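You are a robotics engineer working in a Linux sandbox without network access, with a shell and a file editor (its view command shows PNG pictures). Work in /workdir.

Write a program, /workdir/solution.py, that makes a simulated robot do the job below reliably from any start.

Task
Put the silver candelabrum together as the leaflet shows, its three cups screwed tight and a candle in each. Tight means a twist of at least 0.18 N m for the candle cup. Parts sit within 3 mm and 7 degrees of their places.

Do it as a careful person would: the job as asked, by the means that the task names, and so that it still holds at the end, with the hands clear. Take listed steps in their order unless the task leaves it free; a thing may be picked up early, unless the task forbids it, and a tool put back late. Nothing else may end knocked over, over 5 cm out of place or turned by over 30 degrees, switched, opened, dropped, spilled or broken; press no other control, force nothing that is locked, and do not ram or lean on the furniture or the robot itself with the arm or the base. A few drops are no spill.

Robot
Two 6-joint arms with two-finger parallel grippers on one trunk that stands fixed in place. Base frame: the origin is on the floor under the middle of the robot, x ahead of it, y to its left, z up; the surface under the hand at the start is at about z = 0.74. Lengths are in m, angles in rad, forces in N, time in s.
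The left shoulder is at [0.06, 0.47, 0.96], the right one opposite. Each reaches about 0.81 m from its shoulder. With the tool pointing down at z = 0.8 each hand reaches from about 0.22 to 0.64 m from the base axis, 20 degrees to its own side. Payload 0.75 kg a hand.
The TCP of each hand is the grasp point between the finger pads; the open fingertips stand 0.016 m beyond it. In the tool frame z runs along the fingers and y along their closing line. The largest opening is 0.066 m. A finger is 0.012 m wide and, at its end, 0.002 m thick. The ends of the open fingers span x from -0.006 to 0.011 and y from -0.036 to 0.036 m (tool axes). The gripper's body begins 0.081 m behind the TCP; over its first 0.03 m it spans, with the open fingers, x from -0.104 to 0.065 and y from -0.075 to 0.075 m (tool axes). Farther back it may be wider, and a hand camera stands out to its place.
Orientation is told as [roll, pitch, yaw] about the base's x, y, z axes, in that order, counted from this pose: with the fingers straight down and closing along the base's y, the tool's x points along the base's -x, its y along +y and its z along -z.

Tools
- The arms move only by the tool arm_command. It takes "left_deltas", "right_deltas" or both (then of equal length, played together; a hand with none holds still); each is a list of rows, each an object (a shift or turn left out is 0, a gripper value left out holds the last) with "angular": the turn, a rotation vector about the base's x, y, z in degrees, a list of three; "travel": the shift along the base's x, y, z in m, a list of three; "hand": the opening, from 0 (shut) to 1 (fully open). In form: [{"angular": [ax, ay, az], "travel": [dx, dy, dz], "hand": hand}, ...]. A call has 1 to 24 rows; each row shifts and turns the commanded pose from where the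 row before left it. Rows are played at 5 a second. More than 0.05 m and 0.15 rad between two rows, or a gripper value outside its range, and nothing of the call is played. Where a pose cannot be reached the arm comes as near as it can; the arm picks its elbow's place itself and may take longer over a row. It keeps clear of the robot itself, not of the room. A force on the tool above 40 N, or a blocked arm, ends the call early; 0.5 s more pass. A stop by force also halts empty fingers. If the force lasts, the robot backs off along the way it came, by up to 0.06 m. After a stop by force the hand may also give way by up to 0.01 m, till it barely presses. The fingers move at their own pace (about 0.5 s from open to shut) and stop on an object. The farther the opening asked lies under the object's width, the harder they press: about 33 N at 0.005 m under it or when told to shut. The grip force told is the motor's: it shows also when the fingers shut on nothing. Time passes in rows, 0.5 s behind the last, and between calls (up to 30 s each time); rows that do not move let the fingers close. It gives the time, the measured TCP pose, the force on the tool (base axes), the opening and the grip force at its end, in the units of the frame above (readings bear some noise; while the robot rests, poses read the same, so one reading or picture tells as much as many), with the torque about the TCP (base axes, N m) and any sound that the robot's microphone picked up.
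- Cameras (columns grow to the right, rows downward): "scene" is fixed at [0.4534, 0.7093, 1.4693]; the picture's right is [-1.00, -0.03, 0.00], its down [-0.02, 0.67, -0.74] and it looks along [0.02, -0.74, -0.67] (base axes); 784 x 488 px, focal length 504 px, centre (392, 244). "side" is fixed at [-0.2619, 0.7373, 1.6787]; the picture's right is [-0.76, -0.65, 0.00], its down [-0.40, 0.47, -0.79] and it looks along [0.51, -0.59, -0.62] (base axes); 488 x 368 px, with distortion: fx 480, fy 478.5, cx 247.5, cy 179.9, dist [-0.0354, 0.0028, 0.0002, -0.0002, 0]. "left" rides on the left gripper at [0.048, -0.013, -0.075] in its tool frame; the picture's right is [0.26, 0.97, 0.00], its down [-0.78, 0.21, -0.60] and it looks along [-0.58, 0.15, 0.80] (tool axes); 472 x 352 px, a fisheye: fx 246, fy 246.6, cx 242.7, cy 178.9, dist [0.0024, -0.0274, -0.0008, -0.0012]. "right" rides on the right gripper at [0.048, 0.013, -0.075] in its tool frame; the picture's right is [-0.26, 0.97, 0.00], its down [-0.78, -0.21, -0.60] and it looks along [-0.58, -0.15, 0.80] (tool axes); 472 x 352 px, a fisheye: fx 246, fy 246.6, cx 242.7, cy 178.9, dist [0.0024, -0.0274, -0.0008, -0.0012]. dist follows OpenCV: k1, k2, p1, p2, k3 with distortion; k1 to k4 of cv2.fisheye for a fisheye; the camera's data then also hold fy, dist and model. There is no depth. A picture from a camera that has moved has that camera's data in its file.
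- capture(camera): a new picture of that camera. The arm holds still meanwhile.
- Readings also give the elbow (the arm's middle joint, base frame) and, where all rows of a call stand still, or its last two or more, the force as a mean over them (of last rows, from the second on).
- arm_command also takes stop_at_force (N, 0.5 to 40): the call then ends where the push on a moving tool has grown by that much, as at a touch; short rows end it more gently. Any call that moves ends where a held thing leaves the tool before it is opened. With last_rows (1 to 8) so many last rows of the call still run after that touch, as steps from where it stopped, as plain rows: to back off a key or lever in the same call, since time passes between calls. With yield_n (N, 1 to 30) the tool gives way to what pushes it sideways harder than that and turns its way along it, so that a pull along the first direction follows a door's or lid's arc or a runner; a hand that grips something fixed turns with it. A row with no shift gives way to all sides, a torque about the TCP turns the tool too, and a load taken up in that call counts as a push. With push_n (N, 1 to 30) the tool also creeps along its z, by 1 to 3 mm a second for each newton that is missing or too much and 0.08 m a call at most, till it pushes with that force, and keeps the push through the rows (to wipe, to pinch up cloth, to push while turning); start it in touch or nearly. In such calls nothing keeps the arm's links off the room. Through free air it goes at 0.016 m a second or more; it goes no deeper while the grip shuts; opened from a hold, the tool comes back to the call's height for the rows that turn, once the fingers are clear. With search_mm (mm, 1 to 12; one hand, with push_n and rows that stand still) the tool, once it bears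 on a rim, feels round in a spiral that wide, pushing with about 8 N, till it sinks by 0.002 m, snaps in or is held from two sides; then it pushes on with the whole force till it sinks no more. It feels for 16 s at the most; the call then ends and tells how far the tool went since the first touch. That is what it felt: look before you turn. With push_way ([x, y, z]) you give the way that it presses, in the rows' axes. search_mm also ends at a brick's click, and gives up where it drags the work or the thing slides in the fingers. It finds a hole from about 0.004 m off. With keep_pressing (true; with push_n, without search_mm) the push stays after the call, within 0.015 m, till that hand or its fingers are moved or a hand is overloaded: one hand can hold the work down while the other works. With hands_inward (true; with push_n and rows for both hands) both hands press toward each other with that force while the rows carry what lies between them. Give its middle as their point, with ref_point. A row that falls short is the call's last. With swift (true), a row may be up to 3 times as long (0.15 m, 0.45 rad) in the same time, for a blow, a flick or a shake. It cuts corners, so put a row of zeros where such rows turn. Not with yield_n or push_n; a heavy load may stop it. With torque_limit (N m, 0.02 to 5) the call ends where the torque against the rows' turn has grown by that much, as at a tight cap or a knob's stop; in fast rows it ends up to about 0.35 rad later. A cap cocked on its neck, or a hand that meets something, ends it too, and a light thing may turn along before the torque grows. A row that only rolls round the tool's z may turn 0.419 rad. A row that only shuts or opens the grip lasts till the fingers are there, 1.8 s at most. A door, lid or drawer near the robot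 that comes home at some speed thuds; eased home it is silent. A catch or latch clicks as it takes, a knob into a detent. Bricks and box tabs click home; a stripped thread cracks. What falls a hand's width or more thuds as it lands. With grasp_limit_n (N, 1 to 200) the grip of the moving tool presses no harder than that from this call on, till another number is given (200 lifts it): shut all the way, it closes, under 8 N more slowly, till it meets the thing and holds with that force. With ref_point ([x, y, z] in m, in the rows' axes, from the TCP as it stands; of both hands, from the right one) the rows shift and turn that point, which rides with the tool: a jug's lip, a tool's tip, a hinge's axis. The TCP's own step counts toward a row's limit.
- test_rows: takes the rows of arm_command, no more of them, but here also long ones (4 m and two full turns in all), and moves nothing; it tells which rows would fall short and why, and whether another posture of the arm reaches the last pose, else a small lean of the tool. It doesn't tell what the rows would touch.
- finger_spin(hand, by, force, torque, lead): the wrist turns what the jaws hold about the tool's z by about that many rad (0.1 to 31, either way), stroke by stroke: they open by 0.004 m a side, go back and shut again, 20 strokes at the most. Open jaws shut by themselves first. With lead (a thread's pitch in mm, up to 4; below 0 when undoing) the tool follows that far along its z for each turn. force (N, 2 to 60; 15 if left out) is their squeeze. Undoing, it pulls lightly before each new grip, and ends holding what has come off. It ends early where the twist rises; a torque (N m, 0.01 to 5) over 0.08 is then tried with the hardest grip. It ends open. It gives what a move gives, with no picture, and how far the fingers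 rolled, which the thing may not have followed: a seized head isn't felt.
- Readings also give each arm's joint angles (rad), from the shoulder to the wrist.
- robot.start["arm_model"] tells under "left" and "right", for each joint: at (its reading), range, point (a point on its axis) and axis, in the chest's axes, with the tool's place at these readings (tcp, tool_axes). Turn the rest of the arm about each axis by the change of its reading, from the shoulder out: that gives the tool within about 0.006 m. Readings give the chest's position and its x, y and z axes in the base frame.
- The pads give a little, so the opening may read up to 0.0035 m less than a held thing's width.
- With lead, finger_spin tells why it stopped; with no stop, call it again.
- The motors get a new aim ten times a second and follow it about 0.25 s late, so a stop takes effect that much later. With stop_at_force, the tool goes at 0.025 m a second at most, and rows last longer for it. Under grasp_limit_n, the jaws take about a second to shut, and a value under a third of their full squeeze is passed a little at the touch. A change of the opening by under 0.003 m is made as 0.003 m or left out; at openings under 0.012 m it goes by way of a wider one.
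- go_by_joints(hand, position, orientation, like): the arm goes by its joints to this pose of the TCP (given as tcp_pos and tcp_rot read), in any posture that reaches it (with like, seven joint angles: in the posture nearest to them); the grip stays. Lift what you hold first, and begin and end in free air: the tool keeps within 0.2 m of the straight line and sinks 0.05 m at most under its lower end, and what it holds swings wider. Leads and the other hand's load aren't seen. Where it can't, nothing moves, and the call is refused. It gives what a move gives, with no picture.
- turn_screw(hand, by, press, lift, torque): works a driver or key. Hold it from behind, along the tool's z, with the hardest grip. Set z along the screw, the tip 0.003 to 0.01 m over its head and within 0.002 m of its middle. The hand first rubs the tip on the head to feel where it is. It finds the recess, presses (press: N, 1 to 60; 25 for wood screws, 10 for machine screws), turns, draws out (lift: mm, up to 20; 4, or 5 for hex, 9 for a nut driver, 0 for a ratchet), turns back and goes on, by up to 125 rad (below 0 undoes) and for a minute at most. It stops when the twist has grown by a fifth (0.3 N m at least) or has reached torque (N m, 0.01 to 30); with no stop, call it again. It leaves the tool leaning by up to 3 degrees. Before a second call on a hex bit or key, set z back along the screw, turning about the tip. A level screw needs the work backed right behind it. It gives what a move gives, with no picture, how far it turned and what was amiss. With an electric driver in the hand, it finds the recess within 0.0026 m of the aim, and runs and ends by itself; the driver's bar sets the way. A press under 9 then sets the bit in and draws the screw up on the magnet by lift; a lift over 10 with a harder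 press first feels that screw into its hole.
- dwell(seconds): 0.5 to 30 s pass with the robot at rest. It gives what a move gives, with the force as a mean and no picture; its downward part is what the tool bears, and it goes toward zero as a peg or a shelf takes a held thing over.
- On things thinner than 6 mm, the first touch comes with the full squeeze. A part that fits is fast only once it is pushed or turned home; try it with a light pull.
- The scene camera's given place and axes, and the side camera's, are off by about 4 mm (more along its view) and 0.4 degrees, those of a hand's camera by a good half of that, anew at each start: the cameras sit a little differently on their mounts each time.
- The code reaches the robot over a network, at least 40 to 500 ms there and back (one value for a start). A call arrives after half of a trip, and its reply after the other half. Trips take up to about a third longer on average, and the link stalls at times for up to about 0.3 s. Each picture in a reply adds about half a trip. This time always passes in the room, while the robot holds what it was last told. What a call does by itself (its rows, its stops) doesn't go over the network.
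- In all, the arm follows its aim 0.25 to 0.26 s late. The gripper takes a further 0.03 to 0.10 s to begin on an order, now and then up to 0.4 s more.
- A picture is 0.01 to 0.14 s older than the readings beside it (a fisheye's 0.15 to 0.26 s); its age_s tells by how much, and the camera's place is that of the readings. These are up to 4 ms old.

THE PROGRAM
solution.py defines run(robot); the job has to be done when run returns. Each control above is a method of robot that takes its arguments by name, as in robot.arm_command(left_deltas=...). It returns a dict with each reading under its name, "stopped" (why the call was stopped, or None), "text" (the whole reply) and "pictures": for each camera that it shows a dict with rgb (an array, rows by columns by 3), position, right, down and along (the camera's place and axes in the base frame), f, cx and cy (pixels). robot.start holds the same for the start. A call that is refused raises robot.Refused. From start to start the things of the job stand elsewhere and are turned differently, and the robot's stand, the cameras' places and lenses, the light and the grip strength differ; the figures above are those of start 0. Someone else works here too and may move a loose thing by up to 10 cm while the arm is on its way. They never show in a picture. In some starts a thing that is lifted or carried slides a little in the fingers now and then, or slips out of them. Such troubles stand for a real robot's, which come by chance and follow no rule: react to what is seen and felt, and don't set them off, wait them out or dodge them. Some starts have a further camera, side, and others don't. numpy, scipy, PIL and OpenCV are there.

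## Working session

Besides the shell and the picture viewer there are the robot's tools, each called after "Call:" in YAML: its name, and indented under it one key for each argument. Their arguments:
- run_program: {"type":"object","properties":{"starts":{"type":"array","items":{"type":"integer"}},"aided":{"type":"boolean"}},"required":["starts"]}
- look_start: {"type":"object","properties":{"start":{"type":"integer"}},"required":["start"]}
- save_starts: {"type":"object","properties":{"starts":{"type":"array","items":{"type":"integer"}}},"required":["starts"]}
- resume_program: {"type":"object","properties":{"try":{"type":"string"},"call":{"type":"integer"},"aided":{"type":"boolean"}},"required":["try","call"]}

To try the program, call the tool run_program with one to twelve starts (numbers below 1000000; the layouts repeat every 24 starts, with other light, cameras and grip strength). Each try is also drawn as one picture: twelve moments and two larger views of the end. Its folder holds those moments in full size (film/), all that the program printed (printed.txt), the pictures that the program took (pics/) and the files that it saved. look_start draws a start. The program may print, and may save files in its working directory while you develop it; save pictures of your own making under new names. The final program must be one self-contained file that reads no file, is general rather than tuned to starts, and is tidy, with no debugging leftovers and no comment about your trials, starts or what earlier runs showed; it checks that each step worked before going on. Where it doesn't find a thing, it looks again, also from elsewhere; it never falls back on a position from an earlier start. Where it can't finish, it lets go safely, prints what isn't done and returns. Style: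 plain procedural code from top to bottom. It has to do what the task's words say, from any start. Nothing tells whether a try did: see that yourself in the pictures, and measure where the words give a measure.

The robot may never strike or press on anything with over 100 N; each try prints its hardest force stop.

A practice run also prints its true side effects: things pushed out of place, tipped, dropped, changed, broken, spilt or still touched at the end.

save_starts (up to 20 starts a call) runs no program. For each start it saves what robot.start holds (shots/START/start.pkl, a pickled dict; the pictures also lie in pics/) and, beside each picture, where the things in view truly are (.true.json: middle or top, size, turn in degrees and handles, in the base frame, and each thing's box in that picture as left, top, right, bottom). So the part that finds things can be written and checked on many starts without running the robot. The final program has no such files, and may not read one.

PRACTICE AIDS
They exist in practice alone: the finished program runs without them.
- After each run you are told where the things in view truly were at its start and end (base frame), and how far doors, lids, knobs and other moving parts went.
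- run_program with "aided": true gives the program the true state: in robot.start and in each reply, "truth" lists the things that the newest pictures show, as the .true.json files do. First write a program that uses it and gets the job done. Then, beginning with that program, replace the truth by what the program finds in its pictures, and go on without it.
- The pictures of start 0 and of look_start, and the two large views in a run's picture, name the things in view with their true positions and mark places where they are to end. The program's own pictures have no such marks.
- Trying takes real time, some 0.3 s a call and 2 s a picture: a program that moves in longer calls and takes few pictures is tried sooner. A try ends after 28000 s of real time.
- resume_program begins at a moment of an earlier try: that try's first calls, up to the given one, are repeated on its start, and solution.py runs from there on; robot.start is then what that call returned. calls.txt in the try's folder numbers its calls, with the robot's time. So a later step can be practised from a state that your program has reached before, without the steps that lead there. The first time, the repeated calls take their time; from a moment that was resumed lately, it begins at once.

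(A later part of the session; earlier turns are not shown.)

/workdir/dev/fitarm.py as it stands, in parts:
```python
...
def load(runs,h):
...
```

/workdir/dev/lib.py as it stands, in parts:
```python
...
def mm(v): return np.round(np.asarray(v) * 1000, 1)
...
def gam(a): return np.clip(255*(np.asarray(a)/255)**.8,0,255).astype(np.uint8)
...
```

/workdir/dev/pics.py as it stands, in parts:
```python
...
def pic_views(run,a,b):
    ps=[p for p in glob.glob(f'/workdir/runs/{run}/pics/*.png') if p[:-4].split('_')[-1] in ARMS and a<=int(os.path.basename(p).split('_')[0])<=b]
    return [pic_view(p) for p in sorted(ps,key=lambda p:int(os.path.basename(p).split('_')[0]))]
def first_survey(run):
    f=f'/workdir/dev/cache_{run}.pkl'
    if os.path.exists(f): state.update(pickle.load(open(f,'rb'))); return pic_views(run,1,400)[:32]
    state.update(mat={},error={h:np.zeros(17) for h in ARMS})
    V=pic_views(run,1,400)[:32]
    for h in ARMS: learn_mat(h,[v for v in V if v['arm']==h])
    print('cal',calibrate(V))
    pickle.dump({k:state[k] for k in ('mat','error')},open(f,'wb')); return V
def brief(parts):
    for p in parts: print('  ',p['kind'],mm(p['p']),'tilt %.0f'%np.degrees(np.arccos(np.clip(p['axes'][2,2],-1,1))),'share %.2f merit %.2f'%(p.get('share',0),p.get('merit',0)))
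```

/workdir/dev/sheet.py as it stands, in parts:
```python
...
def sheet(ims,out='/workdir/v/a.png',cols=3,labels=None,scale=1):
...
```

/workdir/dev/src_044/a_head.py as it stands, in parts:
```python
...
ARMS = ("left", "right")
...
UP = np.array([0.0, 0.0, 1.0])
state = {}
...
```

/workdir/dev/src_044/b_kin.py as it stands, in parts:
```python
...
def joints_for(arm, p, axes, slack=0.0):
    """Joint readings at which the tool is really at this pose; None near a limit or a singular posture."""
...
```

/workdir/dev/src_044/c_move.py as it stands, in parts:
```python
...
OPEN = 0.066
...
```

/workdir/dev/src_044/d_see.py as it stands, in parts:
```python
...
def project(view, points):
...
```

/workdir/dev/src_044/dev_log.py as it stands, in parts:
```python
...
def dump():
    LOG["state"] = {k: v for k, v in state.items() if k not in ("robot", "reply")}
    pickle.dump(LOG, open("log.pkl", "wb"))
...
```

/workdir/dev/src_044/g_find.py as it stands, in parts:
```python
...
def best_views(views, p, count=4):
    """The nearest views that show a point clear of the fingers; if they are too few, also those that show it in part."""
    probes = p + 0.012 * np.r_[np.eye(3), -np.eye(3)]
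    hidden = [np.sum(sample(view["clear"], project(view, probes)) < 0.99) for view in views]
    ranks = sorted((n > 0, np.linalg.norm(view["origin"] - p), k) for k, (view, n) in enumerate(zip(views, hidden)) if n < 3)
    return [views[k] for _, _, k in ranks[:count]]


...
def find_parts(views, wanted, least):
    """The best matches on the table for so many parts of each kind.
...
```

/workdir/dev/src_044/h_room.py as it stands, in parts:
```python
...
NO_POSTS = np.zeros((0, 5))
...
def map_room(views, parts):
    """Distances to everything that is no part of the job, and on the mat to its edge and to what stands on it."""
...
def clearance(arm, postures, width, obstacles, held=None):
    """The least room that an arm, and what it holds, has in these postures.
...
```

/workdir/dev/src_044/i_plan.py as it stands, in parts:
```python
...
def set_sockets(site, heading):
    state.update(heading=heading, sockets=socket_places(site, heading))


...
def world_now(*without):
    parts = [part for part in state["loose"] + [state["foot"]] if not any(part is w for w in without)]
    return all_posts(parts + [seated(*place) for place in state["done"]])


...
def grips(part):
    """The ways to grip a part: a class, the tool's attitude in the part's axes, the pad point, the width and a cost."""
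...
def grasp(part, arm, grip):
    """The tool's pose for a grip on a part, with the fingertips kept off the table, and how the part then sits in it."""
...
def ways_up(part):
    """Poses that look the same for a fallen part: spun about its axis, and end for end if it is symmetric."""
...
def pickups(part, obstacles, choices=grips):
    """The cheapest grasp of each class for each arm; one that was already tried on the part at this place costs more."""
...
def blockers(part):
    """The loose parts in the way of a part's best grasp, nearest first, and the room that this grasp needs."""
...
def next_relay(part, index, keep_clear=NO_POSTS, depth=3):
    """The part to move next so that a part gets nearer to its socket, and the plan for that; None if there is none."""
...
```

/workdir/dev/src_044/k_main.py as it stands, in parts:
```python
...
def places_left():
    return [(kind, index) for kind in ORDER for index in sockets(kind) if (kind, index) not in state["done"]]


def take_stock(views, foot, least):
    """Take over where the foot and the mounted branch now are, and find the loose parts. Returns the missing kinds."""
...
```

```bash
cd /workdir && cat dev/src/g_find.py dev/src/f_survey.py; cat dev/lib.py
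```

```text
# ---------------------------------------------------------------- finding things

CORNER = np.array([0.12, -0.72, TABLE])
EXTENT = np.array([0.74, 1.44])
CELL = 0.002
LEVELS = np.arange(0.002, 0.052, 0.003)
# The tilts of its axis, in degrees, at which each part can come to rest.
RESTS = {"foot": (0,), "collar": (0, 90), "stem": (0, 100, 180), "knop": (0, 90), "branch": (90, 35, 70, 110, 145),
         "riser": (0, 90), "pan": (0, 180), "cup": (0, 86, 180), "nozzle": (0, 68, 180), "candle": (0, 90)}
GILT = ("knop", "nozzle")
# The share of its outline that a part in plain view shows; polished and slender ones show less.
PLAIN = dict.fromkeys(RESTS, 0.78) | {"foot": 0.47, "stem": 0.58, "branch": 0.42, "pan": 0.47, "cup": 0.68}


def not_mat(view):
    return ~bare_mat(view)


def wax(view):
    return tints(view, blurred(view, 0.7))[..., 0] > 0.6


def fuse(views, shows, step, levels, reach):
    """For each cell of a grid over the table, the share of the views that show a certain colour there."""
    shape = (*np.round(EXTENT / step).astype(int), len(levels))
    votes, weights = np.zeros(shape, np.float32), np.zeros(shape, np.float32)
    for view in views:
        low, high = (np.clip(np.round((view["origin"] - CORNER + d)[:2] / step).astype(int), 0, shape[:2]) for d in (-reach, reach))
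        xs, ys = (CORNER[k] + step * np.arange(low[k], high[k]) for k in (0, 1))
        cells = np.stack(np.meshgrid(xs, ys, TABLE + levels, indexing="ij"), -1).astype(np.float32)
        single = dict(view, origin=view["origin"].astype(np.float32), axes=view["axes"].astype(np.float32))
        marks = sample(np.dstack([shows(view) * view["clear"], view["clear"]]), project(single, cells))
        rays = single["origin"] - cells
        weight = np.maximum(rays[..., 2], 0) / (rays ** 2).sum(-1) ** 1.5
        votes[low[0]:high[0], low[1]:high[1]] += weight * marks[..., 0]
        weights[low[0]:high[0], low[1]:high[1]] += weight * marks[..., 1]
    return votes / (weights + 1e-6), weights > 0


@functools.cache
def skin(kind):
    """Points all over a turned part and the normals there, in its own axes."""
    corners, found = section(kind), []
    for a, b in zip(corners, corners[1:]):
        widening, rising = unit(b - a)
        for r, z in np.linspace(a, b, int(np.linalg.norm(b - a) / 0.001) + 2):
            angles = np.linspace(0, 2 * np.pi, int(r * 5000) + 4)
            out = np.stack([np.cos(angles), np.sin(angles), 0 * angles], 1)
            found.append((r * out + z * UP, rising * out - widening * UP))
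    return [np.concatenate(column) for column in zip(*found)]


@functools.cache
def surface(kind):
    """Points all over a part, in its own axes."""
    if kind != "branch":
        return skin(kind)[0]
    line = np.insert(TUBE, 1, 0, axis=1)
    line = np.concatenate([np.linspace(a, b, 6) for a, b in zip(line, line[1:])])
    ball = TUBE_RADIUS * unit(np.array([c for c in itertools.product((-1, 0, 1), repeat=3) if any(c)]))
    half = np.concatenate([(line[:, None] + ball).reshape(-1, 3), surface("seat") + [SPAN, 0, 0]])
    return np.concatenate([surface("hub"), half, half * [-1, 1, 1]])


def blanked(view, parts):
    """A view with some parts blanked out."""
    pixels = project(view, np.concatenate([part["p"] + surface(part["kind"]) @ part["axes"].T for part in parts]))
    mask = np.ones(view["clear"].shape, np.uint8)
    columns, rows = np.clip(np.round(pixels).astype(int), 0, np.array(mask.shape[::-1]) - 1).T
    mask[rows, columns] = 0
    return dict(view, clear=view["clear"] * cv2.erode(mask, np.ones((9, 9), np.uint8)))


def resting(kind, xy, heading, tilt):
    """The pose of a part that rests on the table with its axis tilted toward a heading."""
    axes = rot_z(heading) @ rot_y(tilt) @ (rot_z(np.pi / 2) if kind == "branch" else np.eye(3))
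    return spot(xy, TABLE - (surface(kind) @ axes[2]).min()), axes


def stencil(kind, heading, tilt):
    """Cells of the fused grid that lie on a resting part's upper side, and cells just beside it."""
    p, axes = resting(kind, (0, 0), heading, tilt)
    points = p + surface(kind) @ axes.T
    if tilt == 0 and kind in ("stem", "candle"):
        points = points[points[:, 2] > TABLE + 0.044]
    half = int(np.abs(points[:, :2]).max() / CELL) + 6
    heights = np.full((2 * half + 1,) * 2, -1.0)
    np.maximum.at(heights, tuple(np.round(points[:, :2] / CELL).astype(int).T + half), points[:, 2] - TABLE)
    outside, nearest = ndimage.distance_transform_edt(heights < 0, return_indices=True)
    levels = np.abs(ndimage.grey_dilation(heights, 3)[tuple(nearest)][..., None] - 0.001 - LEVELS).argmin(2)
    groups = []
    for mask in (ndimage.binary_erosion(ndimage.binary_fill_holes(heights >= 0)), (outside > 1.1) & (outside < 3.1)):
        cells = np.c_[np.argwhere(mask) - half, levels[mask]]
        groups.append(cells[np.random.default_rng(0).permutation(len(cells))[:90]])
    return groups


def proposals(filled, kind, tilt):
    """The poses at which a resting part's stencil matches the fused grid, the best first."""
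    border = 70
    padded = np.pad(filled, ((border, border), (border, border), (0, 0)))
    cells = np.argwhere(ndimage.maximum_filter(filled.max(2) > 0.75, 3 if tilt % 180 == 0 else 9))
    cells = cells[(np.abs(CORNER[:2] + CELL * cells - [0.5, 0]) < [0.31, 0.66]).all(1)]
    cells = cells if tilt % 180 == 0 else cells[(cells % 2 == 0).all(1)]
    strides = np.array(padded.strides) // padded.itemsize
    bases = (cells + border) @ strides[:2]
    headings = np.radians([0] if tilt % 180 == 0 else np.arange(0, 360, 4 if kind == "branch" else 15))
    scores = []
    for heading in headings:
        on, off = (padded.ravel()[bases[:, None] + group @ strides].mean(1) for group in stencil(kind, heading, np.radians(tilt)))
        scores.append(on - off)
    best, heading = np.max(scores, 0), headings[np.argmax(scores, 0)]
    while best.max(initial=0) > 0.2:
        k = best.argmax()
        yield best[k], resting(kind, CORNER[:2] + CELL * cells[k], heading[k], np.radians(tilt))
        best[np.linalg.norm(cells - cells[k], axis=1) * CELL < 0.014] = 0


def best_views(views, p, count=4):
    """The nearest views that show a point clear of the fingers; if they are too few, also those that show it in part."""
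    probes = p + 0.012 * np.r_[np.eye(3), -np.eye(3)]
    hidden = [np.sum(sample(view["clear"], project(view, probes)) < 0.99) for view in views]
    ranks = sorted((n > 0, np.linalg.norm(view["origin"] - p), k) for k, (view, n) in enumerate(zip(views, hidden)) if n < 3)
    return [views[k] for _, _, k in ranks[:count]]


def colour_fits(views, part):
    points = part["p"] + surface(part["kind"])[::37] @ part["axes"].T
    points = points[points[:, 2] > np.median(points[:, 2])]
    red, _, blue = np.median(np.concatenate([tints(v, sample(v["rgb"], project(v, points))) for v in views]), axis=0)
    if part["kind"] == "candle":
        return red > 0.5
    return red < 0.5 and (blue < -0.02 if part["kind"] in GILT else blue > -0.06)


def upright(part):
    return part["axes"][2, 2] > 0.98 and part["kind"] != "branch"


def overturned(part):
    return part["axes"][2, 2] < -0.98 and part["kind"] != "branch"


def on_its_side(part):
    return abs(part["axes"][2, 2]) < 0.9 and part["kind"] != "branch"


def middle(part):
    kind = part["kind"]
    return part["p"] + part["axes"][:, 2] * (0 if kind == "branch" else 0.015 if kind == "foot" else height(kind) / 2)


def plain(part):
    """The share of its outline that a part on the table shows in plain view; a fallen one shows less."""
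    return PLAIN[part["kind"]] if upright(part) else min(PLAIN[part["kind"]], 0.5)


def resting_freedom(part):
    """How the branch or a standing part is free to differ from its pose, and whether its flanks are needed to tell."""
    if part["kind"] == "branch":
        return loose([0.003, 0.003, 0.002], [0.1, 0.03, 0.03], part["axes"]), True
    return loose([0.003, 0.003, 0.0005]), part["kind"] == "stem" or not upright(part)


def refit(views, part, slack):
    """Fit a part that rests on the table. Returns it with the share of its outline that the views confirm."""
    freedom, flanks = resting_freedom(part)
    (p, axes), share, count = fit(views, part["kind"], (part["p"], part["axes"]), freedom, slack, flanks)
    return dict(part, p=p, axes=axes, share=share if count > 15 else 0.0)


def silhouette(view, part, half):
    """What a view shows of a part, drawn in mm on the level plane through its middle.

    Silver that mirrors the mat can't be told from it and is left out.
    """
    kind, axes, centre = part["kind"], part["axes"], middle(part)
    (points, normals), eye = skin(kind), (view["origin"] - part["p"]) @ axes
    rays = unit(eye - points)
    facing = (rays * normals).sum(1)
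    mirrors_room = (2 * facing[:, None] * normals - rays) @ axes[2] > -0.25
    points = points[(facing > 0) & (mirrors_room | (kind in GILT + ("candle",)))]
    rays = part["p"] + points[unhidden(kind, points, eye)] @ axes.T - view["origin"]
    cells = 1000 * (view["origin"] - centre + rays * (centre[2] - view["origin"][2]) / rays[:, 2:])[:, :2]
    mask = np.zeros((2 * half + 1,) * 2, np.float32)
    mask[tuple(np.clip(np.round(cells).astype(int) + half, 0, 2 * half).T)] = 1
    return cv2.morphologyEx(mask, cv2.MORPH_CLOSE, np.ones((3, 3), np.uint8))


def fit_on_side(views, part, swings):
    """Shift and swing a part that lies on its side onto the patch that it makes in the views.

    Returns it with their agreement as a share, on the scale of the outlines' shares.
    """
    kind, centre, search = part["kind"], middle(part), 14
    half = int(500 * height(kind) + 1000 * radius(kind)) + 14
    ground = plane(centre, [(half + search) / 1000] * 2, 0.001, centre[2])
    shows = wax if kind == "candle" else not_mat
    patches = [[sample(image, project(view, ground)) for image in (shows(view) * view["clear"], view["clear"])] for view in views]
    options = []
    for swing in swings:
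        swung = dict(part, p=centre + rot_z(swing) @ (part["p"] - centre), axes=rot_z(swing) @ part["axes"])
        both, either = 0.0, 30.0
        for view, (patch, clear) in zip(views, patches):
            mask = silhouette(view, swung, half)
            around = cv2.dilate(mask, cv2.getStructuringElement(cv2.MORPH_ELLIPSE, (17, 17))) - mask
            both += cv2.matchTemplate(patch, mask, cv2.TM_CCORR)
            either += cv2.matchTemplate(clear, mask, cv2.TM_CCORR) + cv2.matchTemplate(patch, around, cv2.TM_CCORR)
        _, agreement, _, (j, i) = cv2.minMaxLoc(both / either)
        options.append(dict(swung, p=swung["p"] + spot((i - search, j - search), 0) / 1000, share=agreement - 0.32))
    return max(options, key=lambda option: option["share"])


def overlap(a, b):
    """Whether two finds are so close that they have to be the same thing."""
    return gap(middle(a), middle(b)) < 0.6 * sum(radius("hub" if p["kind"] == "branch" else p["kind"]) for p in (a, b))


def choose(finds, wanted, least):
    """The best finds that are apart, as many as wanted of each kind, that show at least a fraction of a plain view."""
    chosen = []
    for part in sorted(finds, key=lambda p: -p["merit"]):
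        room = sum(p["kind"] == part["kind"] for p in chosen) < wanted[part["kind"]]
        shown = min(part["share"], part["merit"] - 0.2) / plain(part)
        if room and shown > least and not any(overlap(part, p) for p in chosen):
            chosen.append(part)
    return chosen


def taken(part):
    """Whether a find is in a place that the room's map gives to something else. A part may stand on the table's front rim."""
    centre = middle(part)
    if "floor" not in state or floor_room(centre)[0] > 0.004:
        return False
    return on_its_side(part) or centre[0] > 0.4 or from_fixed(spot(centre, TABLE + 0.024)[None])[0] < 0.012


def examine(views, part, match):
    """Fit a proposed part and rate it. A wrong colour counts against it, and so does a place taken by something else."""
    near = best_views(views, middle(part), 6 if part["kind"] == "branch" else 4)
    if len(near) < 2:
        return dict(part, share=0.0, merit=0.0)
    if on_its_side(part):
        part = fit_on_side(near, part, np.radians(np.arange(0, 360, 10)))
    else:
        part = refit(near, refit(near, part, 0.005), 0.003)
    return dict(part, merit=part["share"] + 0.5 * match - 0.3 * (not colour_fits(near, part)) - 0.3 * taken(part))


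def find_parts(views, wanted, least):
    """The best matches on the table for so many parts of each kind.

    Poorer proposals and unusual rests are tried only for kinds that are still missing.
    """
    metal = fuse(views, not_mat, CELL, LEVELS, 0.33)[0]
    red = fuse(views, wax, CELL, LEVELS, 0.33)[0] if "candle" in wanted else None
    finds = []

    def missing(kind):
        return sum(p["kind"] == kind for p in choose(finds, wanted, 0.78)) < wanted[kind]

    for unusual, kind in itertools.product((False, True), wanted):
        tries = 4 if kind in ("foot", "branch") else 12 + 2 * wanted[kind]
        for tilt in (RESTS[kind][1:] if unusual else RESTS[kind][:1]) if missing(kind) else ():
            first = len(finds)
            for rank, (match, (p, axes)) in enumerate(proposals(red if kind == "candle" else metal, kind, tilt)):
                if rank >= tries * (5 if missing(kind) else 1):
                    break
                part = {"kind": kind, "p": p, "axes": axes}
                if not on_its_side(part) or all(gap(middle(part), middle(find)) > 0.01 for find in finds[first:]):
                    finds.append(examine(views, part, match - 0.1 * unusual))
    return choose(finds, wanted, least)

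# ---------------------------------------------------------------- survey and calibration

# Poses of the left hand, mirrored for the right: x, y, z, then azimuth, lean and roll in degrees.
SURVEY = [(0.36, 0.22, 1.04, -80, 40, -120), (0.28, 0.48, 1.00, -20, 40, -120), (0.58, 0.44, 0.97, -50, 40, -120),
          (0.58, 0.24, 1.04, -80, 30, -120), (0.52, 0.20, 1.00, -50, 30, -120), (0.50, 0.04, 0.97, -90, 30, -120),
          (0.48, 0.14, 0.97, 70, 0, 0), (0.36, 0.04, 0.97, 40, 40, 120), (0.50, 0.20, 1.04, 60, 40, 120),
          (0.52, 0.16, 0.97, -80, 0, 0), (0.26, 0.02, 0.97, -20, 0, 0), (0.58, 0.44, 1.00, -60, 0, 0),
          (0.58, 0.50, 1.04, -100, 0, 0), (0.36, 0.52, 0.97, -110, 0, 0), (0.28, 0.52, 1.04, -90, 0, 0),
          (0.24, 0.34, 1.04, -30, 10, 0)]
SIDE = {"left": 1, "right": -1}


def parking(arm):
    return joints_for(arm, SHOULDER[arm] + [0.2, 0.06 * SIDE[arm], 0.1], DOWN)


def survey_joints(arm, pose):
    x, y, z, azimuth, lean, spin = pose
    side = SIDE[arm]
    return joints_for(arm, np.array([x, side * y, z]), attitude(*np.radians([side * azimuth, lean, side * spin])), 0.2)


def survey(arm, offset):
    """Pictures of the table from all survey poses, each changed by an offset."""
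    views = []
    for pose in SURVEY:
        q = survey_joints(arm, pose + offset)
        if q is not None:
            follow(arm, joint_line(arm, read_joints(arm), q), rest=2)
            views.append(take_view(arm))
    follow(arm, joint_line(arm, read_joints(arm), parking(arm)))
    return views


def plane(centre, half, step, z):
    """A level grid of points: rows run along x, columns along y."""
    xs, ys = (c + np.arange(-round(h / step), round(h / step) + 1) * step for c, h in zip(centre, half))
    return np.stack(np.meshgrid(xs, ys, [z], indexing="ij"), -1)[:, :, 0].astype(np.float32)


def learn_mat(arm, views):
    """The mat's colour in this arm's camera."""
    ground = plane((0.45, 0.0), (0.15, 0.5), 0.01, TABLE).reshape(-1, 3)
    colours = []
    for view in views:
        pixels = project(view, ground[np.linalg.norm(ground - view["origin"], axis=1) < 0.45])
        colours.append(sample(view["rgb"], pixels)[sample(view["clear"], pixels) > 0.99])
    colours = np.log(np.concatenate(colours) + 4)
    state["mat"][arm] = np.median(colours - colours[:, 1:2], axis=0) + np.median(colours[:, 1])


def tints(view, colours):
    """How much redder, brighter and bluer than the mat some colours of a view are."""
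    logs = np.log(colours + 4) - state["mat"][view["arm"]].astype(np.float32)
    return logs - logs[..., 1:2] * np.float32([1, 0, 1])


def bare_mat(view):
    red, bright, blue = np.moveaxis(tints(view, blurred(view, 0.7)), -1, 0)
    return (red < 0.11) & (np.abs(blue) < 0.14) & (bright > -0.8) & (bright < 0.6)


def grain(view, ground):
    """The mat's mottle as seen from straight above, and where it shows."""
    pixels = project(view, ground)
    mask = cv2.erode(cv2.medianBlur(bare_mat(view).astype(np.uint8), 5), np.ones((7, 7), np.uint8)) * view["clear"]
    drop = view["origin"][2] - TABLE
    shown = (sample(mask, pixels) > 0.99) & (np.linalg.norm(ground - view["origin"], axis=2) < 1.6 * drop)
    shown = shown.astype(np.float32)
    level = sample(np.log(view["rgb"].sum(2) + 10), pixels) * shown
    fine, coarse = (cv2.GaussianBlur(level, (0, 0), s) / (cv2.GaussianBlur(shown, (0, 0), s) + 1e-4) for s in (0.9, 3.5))
    shown = cv2.erode(shown, np.ones((5, 5), np.uint8)) > 0
    detail = (fine - coarse) * shown
    return np.tanh(detail / (2.5 * np.median(np.abs(detail[shown])) + 1e-6)) if shown.any() else detail, shown


def best_shift(patch, around):
    scores = cv2.matchTemplate(around, patch, cv2.TM_CCORR)
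    _, top, _, (j, i) = cv2.minMaxLoc(scores)
    if not (0 < i < len(scores) - 1 and 0 < j < len(scores) - 1):
        return None, 0.0
    under = around[i:i + len(patch), j:j + len(patch)]
    likeness = top / (np.sqrt((patch ** 2).sum() * (under ** 2).sum()) + 1e-9)
    lines = scores[i - 1:i + 2, j], scores[i, j - 1:j + 2]
    fine = np.array([0.5 * (a - c) / (a - 2 * b + c - 1e-9) for a, b, c in lines])
    return np.array([i, j]) + fine - len(scores) // 2, likeness


def mat_matches(views, half, search, step=0.0015):
    """Rays of two views that meet the same bit of mat."""
    ground = plane((0.48, 0.0), (0.33, 0.7), step, TABLE)
    grains = [grain(view, ground) for view in views]
    half, search = round(half / step), round(search / step)
    wide = half + search
    matches = []
    for i, j in itertools.product(*(range(wide, size - wide, round(1.4 * half)) for size in ground.shape[:2])):
        inner, outer = (np.s_[i - n:i + n + 1, j - n:j + n + 1] for n in (half, wide))
        seen = [k for k, (_, shown) in enumerate(grains) if shown[inner].mean() > 0.5]
        seen.sort(key=lambda k: np.linalg.norm(views[k]["origin"] - ground[i, j]))
        for a, b in itertools.combinations(seen[:6], 2):
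            shift, likeness = best_shift(grains[a][0][inner], grains[b][0][outer])
            if likeness > 0.25:
                ends = zip((a, b), (ground[i, j], ground[i, j] + spot(shift * step, 0)))
                matches.append(((a, b), [(p - views[k]["origin"]) @ views[k]["axes"] for k, p in ends], likeness))
    return tuple(np.array(column) for column in zip(*matches))


def calibrate(views):
    """Find each arm's errors from the mat's mottle, which every view has to show in the same place."""
    spread = np.tile(np.r_[[0.012] * 3, [0.04] * 3, 0.007, 0.007, [0.006] * 3, [0.004] * 3, [0.002] * 3], 2)

    def cameras(x):
        errors = dict(zip(ARMS, (x * spread).reshape(2, -1)))
        return [np.array(c) for c in zip(*(true_camera(v["arm"], v["q"], errors[v["arm"]]) for v in views))]

    def misses(x, pairs, rays):
        origins, axes = (c[pairs] for c in cameras(x))
        rays = np.einsum("npij,npj->npi", axes, rays)
        hits = origins[..., :2] + rays[..., :2] * (TABLE - origins[..., 2:]) / rays[..., 2:]
        return hits[:, 0] - hits[:, 1]

    x = np.zeros(len(spread))
    for half, search, noise in ((0.04, 0.045, 0.003), (0.036, 0.02, 0.002), (0.03, 0.007, 0.0012), (0.03, 0.004, 0.001)):
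        pairs, rays, likeness = mat_matches(views, half, search)
        for tolerance in np.geomspace(search, noise, 6):
            now = misses(x, pairs, rays)
            slopes = np.array([misses(x + 1e-3 * e, pairs, rays) - now for e in np.eye(len(x))]).reshape(len(x), -1) / 1e-3
            weights = np.repeat(likeness ** 2 / (noise * (1 + (now ** 2).sum(1) / tolerance ** 2)) ** 2, 2)
            x -= np.linalg.solve(slopes * weights @ slopes.T + np.eye(len(x)), slopes * weights @ now.ravel() + x)
        state["error"] = dict(zip(ARMS, (x * spread).reshape(2, -1)))
        for view, origin, axes in zip(views, *cameras(x)):
            view["origin"], view["axes"] = origin, axes
        note("calibrate", len(pairs), mm(np.percentile(np.linalg.norm(now, axis=1), [25, 50, 75])), np.median(likeness).round(2))  # dev
    return float(np.median(np.linalg.norm(now, axis=1)))
import sys,pickle,json,glob
sys.path.insert(0,'/workdir/dev')
for f in ('a_head','b_kin','c_move','d_see','e_shape','f_survey','g_find','h_room','i_plan','j_act','k_main'): exec(open(f'/workdir/dev/src/{f}.py').read())
import vis
from sheet import sheet
np.set_printoptions(precision=4, suppress=True, linewidth=200)
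CAL=pickle.load(open('/workdir/dev/cal.pkl','rb'))
def truecam(l,s):
    c=vis.camera(l['pic']); h=l['cam']
    if h in ARMS:
        state['reply']=l['r']; q=read_joints(h); c['o'],c['R']=true_camera(h,q,CAL[s,h]); c['q']=q
    return c
def ortho(c,o,u,v,nu,nv,res):
    a,b=np.meshgrid((np.arange(nu)-nu/2+.5)*res,(nv/2-.5-np.arange(nv))*res)
    P=o+a[...,None]*u+b[...,None]*v
    return np.clip(vis.sample(c['img'],vis.project(c,P)),0,255).astype(np.uint8)
def grid(im,res,step=0.01):
    im=im.copy(); nv,nu=im.shape[:2]; k=step/res
    for i in range(-40,41):
        for j in range(-40,41):
            x,y=int(round(nu/2+i*k)),int(round(nv/2+j*k))
            if 0<=x<nu and 0<=y<nv: cv2.circle(im,(x,y),2 if i%5==0 and j%5==0 else 1,(255,0,255) if i and j else (0,255,255),-1)
    return im
def note(*a): print(*a)
def mm(v): return np.round(np.asarray(v) * 1000, 1)
def view_of(l):
    state['reply']=l['r']; return make_view(l['cam'],l['pic'])
def use_cal(s): state['error']={h:CAL[s,h].copy() for h in ARMS}
def overlay(view,kind,pose,flanks=True,size=220,half=None):
    pts,_,_=visible_edges(view,kind,*pose,flanks)
    if not len(pts): return np.zeros((size,size,3),np.uint8)
    uv=project(view,pose[0]+pts@pose[1].T); c=(uv.max(0)+uv.min(0))/2; h=half or max((uv.max(0)-uv.min(0)).max()*0.65,12); k=size/(2*h)
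    M=np.array([[k,0,size/2-k*c[0]],[0,k,size/2-k*c[1]]]); im=cv2.warpAffine(np.clip(255*(view['rgb']/255)**.8,0,255).astype(np.uint8),M,(size,size),flags=cv2.INTER_CUBIC)
    for u in uv@M[:,:2].T+M[:,2]: cv2.circle(im,(int(u[0]*4),int(u[1]*4)),4,(255,0,255),-1,cv2.LINE_AA,2)
    return im
def load_survey(run,cal=None):
    L=pickle.load(open(f'/workdir/runs/{run}/log.pkl','rb')); state['mat']={}
    state['error']=cal or {h:np.zeros(17) for h in ARMS}
    V=[view_of(l) for l in L if l['cam'] in ARMS][:32]
    for h in ARMS: learn_mat(h,[v for v in V if v['arm']==h])
    T={}
    for l in L[:33]:
        for t in l['truth'] or []: T.setdefault((t['name'],tuple(t['centre'])),t)
    return V,list(T.values())
def kind_of(t): return [k for k in list(SECTION)+['branch'] if k in t['name'].split()[-1]][0] if t['name'].split()[-1] in list(SECTION)+['branch'] else None
CAL2=pickle.load(open('/workdir/dev/cal2.pkl','rb'))
def cal_survey(s): return load_survey(f'012_start{s}',{h:CAL2[s,h].copy() for h in ARMS})
def top(a): return np.ascontiguousarray(a[::-1,::-1])
def load_log(run):
    L=pickle.load(open(f'/workdir/runs/{run}/log.pkl','rb')); state.update(L.get('state',{})); return L
def log_view(L,i,rec=None):
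    v=L['views'][i]; view=dict(v,rgb=cv2.imdecode(v['png'],1))
    view['origin'],view['axes']=true_camera(v['arm'],v['q']); view['clear']=clear_of_fingers(view,v['width'])
    if rec: view['origin'],view['axes']=rec[1],rec[2]; view['clear']=np.unpackbits(rec[3]).reshape(352,472).astype(np.float32)
    return view
def gam(a): return np.clip(255*(np.asarray(a)/255)**.8,0,255).astype(np.uint8)
def fit_views(L,f): return [log_view(L,r[0],r) for r in f['views']]
def show_fits(L,a,b,size=300):
    ims=[];names=[]
    for f in L['fits']:
        if a<=f['call']<=b:
            for v in fit_views(L,f): ims.append(overlay(v,f['kind'],f['pose'],size=size)); names.append('%d %s %s %.2f'%(f['call'],f['who'][0][:8],f['kind'],f['share']))
    return ims,names
def show_views(L,a,b,cols=3,scale=1):
    ids=[i for i,v in enumerate(L['views']) if a<=v['call']<=b]
    sheet([gam(log_view(L,i)['rgb']) for i in ids],labels=[L['views'][i]['call'] for i in ids],cols=cols,scale=scale)
def keep(*a): pass
def checkpoint(): pass
```

```bash
cd /workdir && for r in 044_start141 044_start156; do echo $r; ls runs/$r/pics/*.png | sed 's/.*\///; s/.png//' | sort -n | tr '\n' ' ' | cut -c1-6000; echo; head -5 runs/$r/calls.txt | cut -c1-200; done
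```

```text
044_start141
000_left 000_right 000_scene 000_side 013_left 016_left 018_left 021_left 023_left 026_left 028_left 032_left 034_left 037_left 039_left 042_left 044_left 047_left 049_left 052_left 056_right 058_right 061_right 063_right 066_right 068_right 071_right 075_right 077_right 080_right 082_right 085_right 087_right 090_right 092_right 094_right 100_right 109_right 120_right 129_right 140_left 154_left 156_left 162_right 170_right 179_right 191_right 200_right 207_right 217_right 234_left 236_left 238_left 240_left 242_left 244_left 246_left 250_left 252_left 254_left 256_left 258_left 260_left 262_left 264_left 267_left 270_right 272_right 274_right 276_right 278_right 280_right 282_right 286_right 288_right 290_right 292_right 294_right 296_right 298_right 300_right 303_right 307_left 315_left 317_left 319_left 321_left 323_left 326_left 328_left 331_left 333_left 335_left 337_left 339_left 341_left 343_left 346_left 348_left 351_right 353_right 355_right 357_right 359_right 361_right 363_right 367_right 369_right 371_right 373_right 375_right 377_right 379_right 381_right 383_right 388_left 395_left 397_left 399_left 418_left 422_left 432_left 434_left 437_left 461_left 465_left 474_left 476_left 478_left 492_left 497_left 508_left 510_left 512_left 529_left 531_left 535_right 545_right 547_right 550_right 560_right 563_right 574_right 576_right 578_right 588_right 592_left 600_left 602_left 604_left 612_left 616_right 624_right 626_right 628_right 636_right 639_right 648_right 662_left 664_left 666_left 668_left 670_left 672_left 674_left 677_left 679_left 681_left 684_left 686_left 688_left 690_left 692_left 694_left 697_right 699_right 701_right 703_right 705_right 707_right 709_right 712_right 714_right 716_right 718_right 720_right 722_right 725_right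 727_right 729_right 734_left 736_left 738_left 740_left 742_left 744_left 746_left 749_left 752_left 754_left 756_left 758_left 760_left 762_left 764_left 766_left 769_right 771_right 773_right 775_right 777_right 779_right 781_right 784_right 786_right 788_right 790_right 792_right 794_right 797_right 799_right 801_right 806_left 808_left 810_left 812_left 814_left 816_left 818_left 821_left 823_left 825_left 827_left 830_left 832_left 834_left 836_left 838_left 841_right 843_right 845_right 847_right 849_right 851_right 853_right 856_right 858_right 860_right 862_right 864_right 866_right 868_right 870_right 872_right 

1 0.9 s go_by_joints
2 1.8 s go_by_joints
3 2.9 s arm_command
4 5.1 s arm_command
5 9.2 s arm_command
044_start156
000_left 000_right 000_scene 000_side 013_left 016_left 018_left 021_left 023_left 026_left 028_left 032_left 035_left 037_left 040_left 043_left 045_left 048_left 050_left 053_left 057_right 059_right 062_right 064_right 067_right 069_right 072_right 076_right 078_right 081_right 083_right 086_right 088_right 091_right 093_right 095_right 101_right 113_right 123_right 140_left 142_left 144_left 147_left 149_left 151_left 153_left 157_left 159_left 161_left 163_left 166_left 168_left 170_left 172_left 174_left 178_right 180_right 182_right 184_right 187_right 189_right 191_right 194_right 197_right 199_right 201_right 203_right 205_right 208_right 210_right 212_right 216_left 218_left 220_left 222_left 224_left 226_left 229_left 232_left 234_left 236_left 238_left 241_left 243_left 245_left 247_left 249_left 252_right 255_right 257_right 259_right 261_right 263_right 265_right 268_right 271_right 273_right 275_right 277_right 279_right 281_right 283_right 286_right 291_right 298_right 309_left 322_left 325_left 330_right 340_right 349_right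 362_right 370_right 380_right 388_right 408_left 410_left 412_left 414_left 417_left 419_left 421_left 424_left 426_left 428_left 430_left 432_left 434_left 436_left 438_left 440_left 444_right 446_right 448_right 450_right 452_right 454_right 456_right 459_right 461_right 463_right 465_right 468_right 470_right 472_right 474_right 476_right 481_right 501_left 503_left 505_left 508_left 510_left 512_left 514_left 517_left 519_left 521_left 523_left 525_left 527_left 529_left 531_left 533_left 536_right 539_right 541_right 543_right 545_right 547_right 549_right 552_right 554_right 556_right 558_right 560_right 562_right 564_right 566_right 568_right 573_right 584_left 587_left 589_left 591_left 593_left 595_left 597_left 600_left 602_left 604_left 606_left 608_left 610_left 612_left 614_left 616_left 619_right 622_right 624_right 626_right 628_right 630_right 632_right 635_right 637_right 639_right 641_right 643_right 645_right 647_right 649_right 651_right 656_right 669_left 671_left 673_left 675_left 677_left 679_left 681_left 684_left 686_left 688_left 690_left 693_left 695_left 697_left 699_left 701_left 704_right 706_right 708_right 710_right 712_right 714_right 716_right 719_right 721_right 723_right 725_right 727_right 729_right 731_right 733_right 736_right 740_right 757_left 759_left 761_left 764_left 766_left 768_left 770_left 773_left 775_left 777_left 779_left 781_left 783_left 785_left 787_left 789_left 792_right 794_right 796_right 798_right 800_right 802_right 804_right 807_right 810_right 812_right 814_right 816_right 818_right 820_right 822_right 824_right 828_right 839_right 850_right 861_right 870_right 879_right 881_right 883_right 898_right 902_left 920_left 922_left 924_left 943_left 947_left 968_left 970_left 972_left 992_left 995_left 1006_left 1008_left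 1010_left 1039_left 1043_right 1050_right 1052_right 1054_right 1071_right 1074_right 1076_right 1078_right 1092_right 1094_right 1096_right 1108_right 1111_right 1129_left 1131_left 1133_left 1136_left 1138_left 1140_left 1142_left 1145_left 1147_left 1149_left 1151_left 1153_left 1155_left 1157_left 1159_left 1161_left 1164_right 1166_right 1168_right 1170_right 1172_right 1174_right 1176_right 1179_right 1181_right 1183_right 1185_right 1187_right 1189_right 1191_right 1193_right 1195_right 1199_right 1206_right 1208_right 1210_right 1222_right 1224_right 1233_right 1235_right 1237_right 1246_right 1249_right 1259_right 1261_right 1263_right 1340_right 1367_right 1371_right 1373_right 1375_right 1377_right 1380_right 1394_right 1396_right 1398_right 1400_right 1402_right 1414_right 1416_right 1418_right 1498_right 1512_right 1516_right 1524_right 1526_right 1528_right 1601_right 1618_right 1622_right 1636_right 1638_right 1640_right 1653_right 1660_left 1662_left 1664_left 1666_left 1668_left 1670_left 1672_left 1675_left 1677_left 1679_left 1681_left 1683_left 1685_left 1687_left 1689_left 1691_left 1694_right 1696_right 1698_right 1700_right 1702_right 1704_right 1706_right 1710_right 1712_right 1714_right 1716_right 1718_right 1720_right 1722_right 1724_right 1726_right 1731_left 1733_left 1735_left 1737_left 1739_left 1741_left 1743_left 1746_left 1748_left 1750_left 1752_left 1754_left 1756_left 1758_left 1760_left 1762_left 1765_right 1767_right 1769_right 1771_right 1773_right 1775_right 1777_right 1780_right 1782_right 1784_right 1786_right 1788_right 1790_right 1792_right 1795_right 1797_right 1802_left 1804_left 1806_left 1808_left 1810_left 1812_left 1814_left 1817_left 1819_left 1821_left 1823_left 1825_left 1827_left 1829_left 1831_left 1833_left 1836_right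 1838_right 1840_right 1842_right 1844_right 1846_right 1848_right 1851_right 1853_right 1855_right 1857_right 1859_right 1861_right 1863_right 1865_right 1867_right 

1 0.9 s go_by_joints
2 2.0 s go_by_joints
3 3.2 s arm_command
4 5.5 s arm_command
5 9.4 s arm_command
```

```bash
cd /workdir && cat > /tmp/r1.py <<'EOF'
exec(open('/workdir/dev/pics.py').read())
import time
run=sys.argv[1]; a,b=int(sys.argv[2]),int(sys.argv[3]); site=np.array(eval(sys.argv[4])); heading=np.radians(float(sys.argv[5])); nd=int(sys.argv[6])
state.update(done=[],unsure=None,tight=set(),doubted=[],tried=[],corrected=[],holding=None,open=OPEN,busy='right')
V=first_survey(run)
foot=find_parts(V,{'foot':1},0.7)[0]
print('missing',take_stock(V,foot,0.7))
map_room(V,state['loose']+[state['foot']])
brief(state['loose'])
pickle.dump(dict(state),open(f'/tmp/st0_{run}.pkl','wb'))
state['done']=places_left()[:nd]
set_sockets(site,heading)
W=pic_views(run,a,b)
foot=find_parts(W,{'foot':1},0.7)[0]
print('missing',take_stock(W,foot,0.7))
brief(state['loose'])
pickle.dump(dict(state),open(f'/tmp/st_{run}.pkl','wb'))
EOF
(time python /tmp/r1.py 044_start141 662 729 "[0.379,-0.065]" -93 8 > /tmp/o141.txt 2>&1) & (time python /tmp/r1.py 044_start156 1660 1726 "[0.375,-0.1]" -48 12 > /tmp/o156.txt 2>&1); wait; cat /tmp/o141.txt /tmp/o156.txt | grep -v "^found\|^calibrate"
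```

```text
cal 0.000969609470735033
missing []
   knop [305.7 451.7 739.9] tilt 0 share 0.84 merit 1.29
   riser [483.3  14.8 739.7] tilt 0 share 0.79 merit 1.24
   cup [445.2 133.8 739.5] tilt 0 share 0.76 merit 1.23
   collar [493.8 204.8 739.8] tilt 0 share 0.77 merit 1.22
   cup [670.1 -38.8 739.8] tilt 0 share 0.81 merit 1.16
   candle [ 514.2 -251.8  740.2] tilt 0 share 0.82 merit 1.16
   nozzle [ 441.5 -223.4  739.3] tilt 0 share 0.87 merit 1.16
   nozzle [ 331.4 -317.6  739.6] tilt 0 share 0.83 merit 1.15
   candle [ 503.1 -104.1  740. ] tilt 0 share 0.79 merit 1.13
   stem [355.5 535.7 739.8] tilt 0 share 0.62 merit 1.11
   pan [ 618.  -298.1  739.8] tilt 0 share 0.50 merit 1.00
   candle [ 563.9 -133.   739.8] tilt 0 share 0.71 merit 0.99
   cup [ 288.2 -162.4  739.9] tilt 0 share 0.71 merit 0.97
   nozzle [335.  261.3 739.9] tilt 0 share 0.64 merit 0.97
   pan [321.2 137.7 740.3] tilt 0 share 0.46 merit 0.95
   pan [407.3 -18.7 739.8] tilt 0 share 0.43 merit 0.93
   branch [570.5 449.4 754.6] tilt 90 share 0.43 merit 0.82
   pans [0.51 0.32 0.11]
missing []
   cup [ 480.4 -319.5  739.8] tilt 0 share 0.80 merit 1.26
   cup [445.2 133.7 739.5] tilt 0 share 0.76 merit 1.24
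   candle [ 551.1 -430.9  740.2] tilt 0 share 0.84 merit 1.19
   candle [ 514.3 -251.9  740.3] tilt 0 share 0.83 merit 1.18
   nozzle [ 441.3 -223.4  739.7] tilt 0 share 0.86 merit 1.15
   nozzle [ 331.2 -317.9  739.4] tilt 0 share 0.79 merit 1.11
   candle [ 442.5 -399.   740.3] tilt 0 share 0.81 merit 1.10
   nozzle [335.1 261.5 739.9] tilt 0 share 0.68 merit 1.01
   cup [ 685.  -172.   755.4] tilt 86 share 0.46 merit 0.82
cal 0.0007184955564548029
missing []
   cup [ 668.2 -126.5  739.8] tilt 0 share 0.82 merit 1.27
   riser [458.3  -4.9 739.8] tilt 0 share 0.81 merit 1.26
   collar [367.4  28.8 740.1] tilt 0 share 0.75 merit 1.20
   knop [575.2 240.3 740.2] tilt 0 share 0.82 merit 1.18
   nozzle [409.7 162.2 739.8] tilt 0 share 0.76 merit 1.13
   candle [ 465.  -309.4  740.3] tilt 0 share 0.80 merit 1.10
   nozzle [395.2 -33.4 739.7] tilt 0 share 0.73 merit 1.08
   candle [555.5 -22.1 740.3] tilt 0 share 0.79 merit 1.08
   cup [ 355.1 -105.   739.6] tilt 0 share 0.56 merit 1.03
   stem [534.1 489.4 740.1] tilt 0 share 0.54 merit 1.02
   nozzle [648.5 -40.1 739.6] tilt 0 share 0.65 merit 0.99
   candle [ 635.1 -206.1  740.4] tilt 0 share 0.68 merit 0.97
   pan [ 357.2 -278.3  739.7] tilt 0 share 0.44 merit 0.93
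   pan [ 466.6 -204.8  739.7] tilt 0 share 0.38 merit 0.87
   branch [560.3 268.8 753.8] tilt 90 share 0.39 merit 0.80
   cup [271.2 -15.3 740.3] tilt 0 share 0.55 merit 0.79
   pan [ 302.9 -173.8  739.8] tilt 0 share 0.37 merit 0.78
   pans [0.31 0.2  0.14]
missing []
   nozzle [409.5 162.3 739.5] tilt 0 share 0.79 merit 1.15
   candle [555.3 -22.  740.4] tilt 0 share 0.79 merit 1.09
   candle [ 465.3 -309.4  740.3] tilt 0 share 0.74 merit 1.05
   candle [ 637.2 -205.6  740.5] tilt 0 share 0.72 merit 1.03
   nozzle [650.1 -10.4 739.5] tilt 0 share 0.68 merit 1.01
real	1m2.757s
user	0m56.793s
sys	0m2.609s

real	1m12.412s
user	1m5.756s
sys	0m2.693s
```

```bash
cd /workdir && cat > /tmp/r2.py <<'EOF'
exec(open('/workdir/dev/pics.py').read())
def crop(run,a,b,p,n=4,half=70):
    W=pic_views(run,a,b); out=[]
    for v in best_views(W,np.array(p),n):
        c=project(v,np.array([p]))[0]; k=300/(2*half)
        M=np.array([[k,0,150-k*c[0]],[0,k,150-k*c[1]]]); out.append(cv2.warpAffine(gam(v['rgb']),M,(300,300),flags=cv2.INTER_CUBIC))
    return out
ims=[]
state.update(pickle.load(open('/tmp/st_044_start141.pkl','rb')))
ims+=crop('044_start141',1,94,[.685,-.172,.75]); ims+=crop('044_start141',662,729,[.685,-.172,.75])
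state.update(pickle.load(open('/tmp/st_044_start156.pkl','rb')))
ims+=crop('044_start156',1660,1726,[.65,-.01,.75])
sheet(ims,cols=4)
EOF
python /tmp/r2.py; grep -n "" runs/044_start141/calls.txt | sed -n 195,232p | cut -c1-120 | tr '\n' ';'
```

```text
195:195 467.1 s arm_command;196:196 471.7 s arm_command;197:197 475.4 s arm_command;198:198 475.7 s capture;199:199 479.4 s arm_command;200:200 479.7 s capture;201:201 483.6 s arm_command;202:202 483.8 s capture;203:203 486.9 s arm_command;204:204 487.1 s capture;205:205 489.8 s arm_command;206:206 490.0 s capture;207:207 492.9 s arm_command;208:208 493.2 s capture;209:209 496.4 s arm_command;210:210 496.7 s capture;211:211 502.4 s arm_command;212:212 503.8 s arm_command;213:213 504.0 s capture;214:214 507.1 s arm_command;215:215 507.3 s capture;216:216 510.4 s arm_command;217:217 510.6 s capture;218:218 514.1 s arm_command;219:219 514.4 s capture;220:220 519.2 s arm_command;221:221 519.5 s capture;222:222 522.3 s arm_command;223:223 522.5 s capture;224:224 526.0 s arm_command;225:225 526.3 s capture;226:226 528.5 s arm_command;227:227 528.8 s capture;228:228 532.2 s arm_command;229:229 532.5 s capture;230:230 534.9 s arm_command;231:231 538.5 s arm_command;232:232 538.7 s capture;
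```

View /workdir/v/a.png

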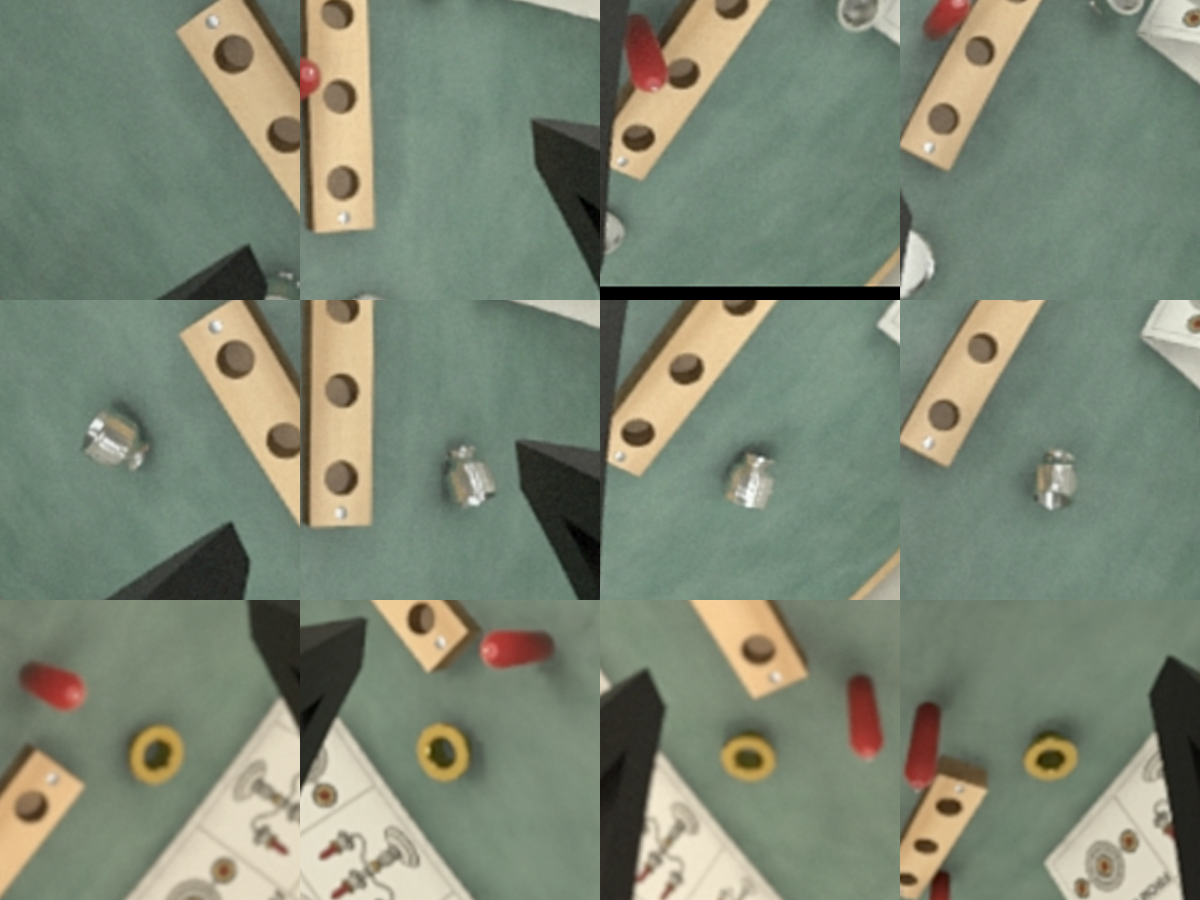

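```bash
cd /workdir && cat > /tmp/r3.py <<'EOF'
exec(open('/workdir/dev/pics.py').read())
import time
state.update(pickle.load(open('/tmp/st_044_start156.pkl','rb')))
part=[p for p in state['loose'] if p['kind']=='nozzle' and p['p'][0]>0.6][0]
def why(part,obst):
    rows=[]
    for lying in ways_up(part):
      for arm,grip in itertools.product(ARMS,grips(lying)):
        if (lying["axes"] @ grip[1])[2, 2] > -0.5: continue
        k=grasp(lying,arm,grip)
        J=[joints_for(arm,k['p']+UP*h,k['axes']) for h in (0,k['rise'])]
        if J[0] is None: continue
        if J[1] is None: rows.append((arm,grip[0],'norise')); continue
        rows.append((arm,grip[0],round(max(map(strain,J)),2),round(1000*clearance(arm,np.linspace(*J,3),k['open'],obst),1),round(1000*clearance(arm,np.linspace(*J,3),k['open'],NO_POSTS),1)))
    return rows
for r in why(part,world_now(part)): print(r)
print('pickups',[(k['arm'],k['grip'][0],round(k['cost'],1)) for k in pickups(part,world_now(part))])
print('free',[(k['arm'],k['grip'][0],round(k['cost'],1)) for k in pickups(part,NO_POSTS)])
print('blockers',[(p['kind'],mm(p['p'])) for p in blockers(part)[0]])
t=time.time(); m=next_relay(part,1); print(m and (m[0]['kind'],m[1]['total']),time.time()-t)
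state.update(pickle.load(open('/tmp/st_044_start141.pkl','rb')))
part=[p for p in state['loose'] if p['kind']=='cup' and p['p'][0]>0.6][0]
print(part)
for r in why(part,world_now(part)): print(r)
EOF
python /tmp/r3.py
```

```text
pickups []
free []
blockers []
None 0.11187052726745605
{'kind': 'cup', 'p': array([ 0.685 , -0.172 ,  0.7554]), 'axes': array([[ 0.0349,  0.866 ,  0.4988],
       [-0.0604,  0.5   , -0.8639],
       [-0.9976,  0.    ,  0.0698]]), 'share': 0.46327196836471557, 'merit': np.float32(0.8206193)}
```

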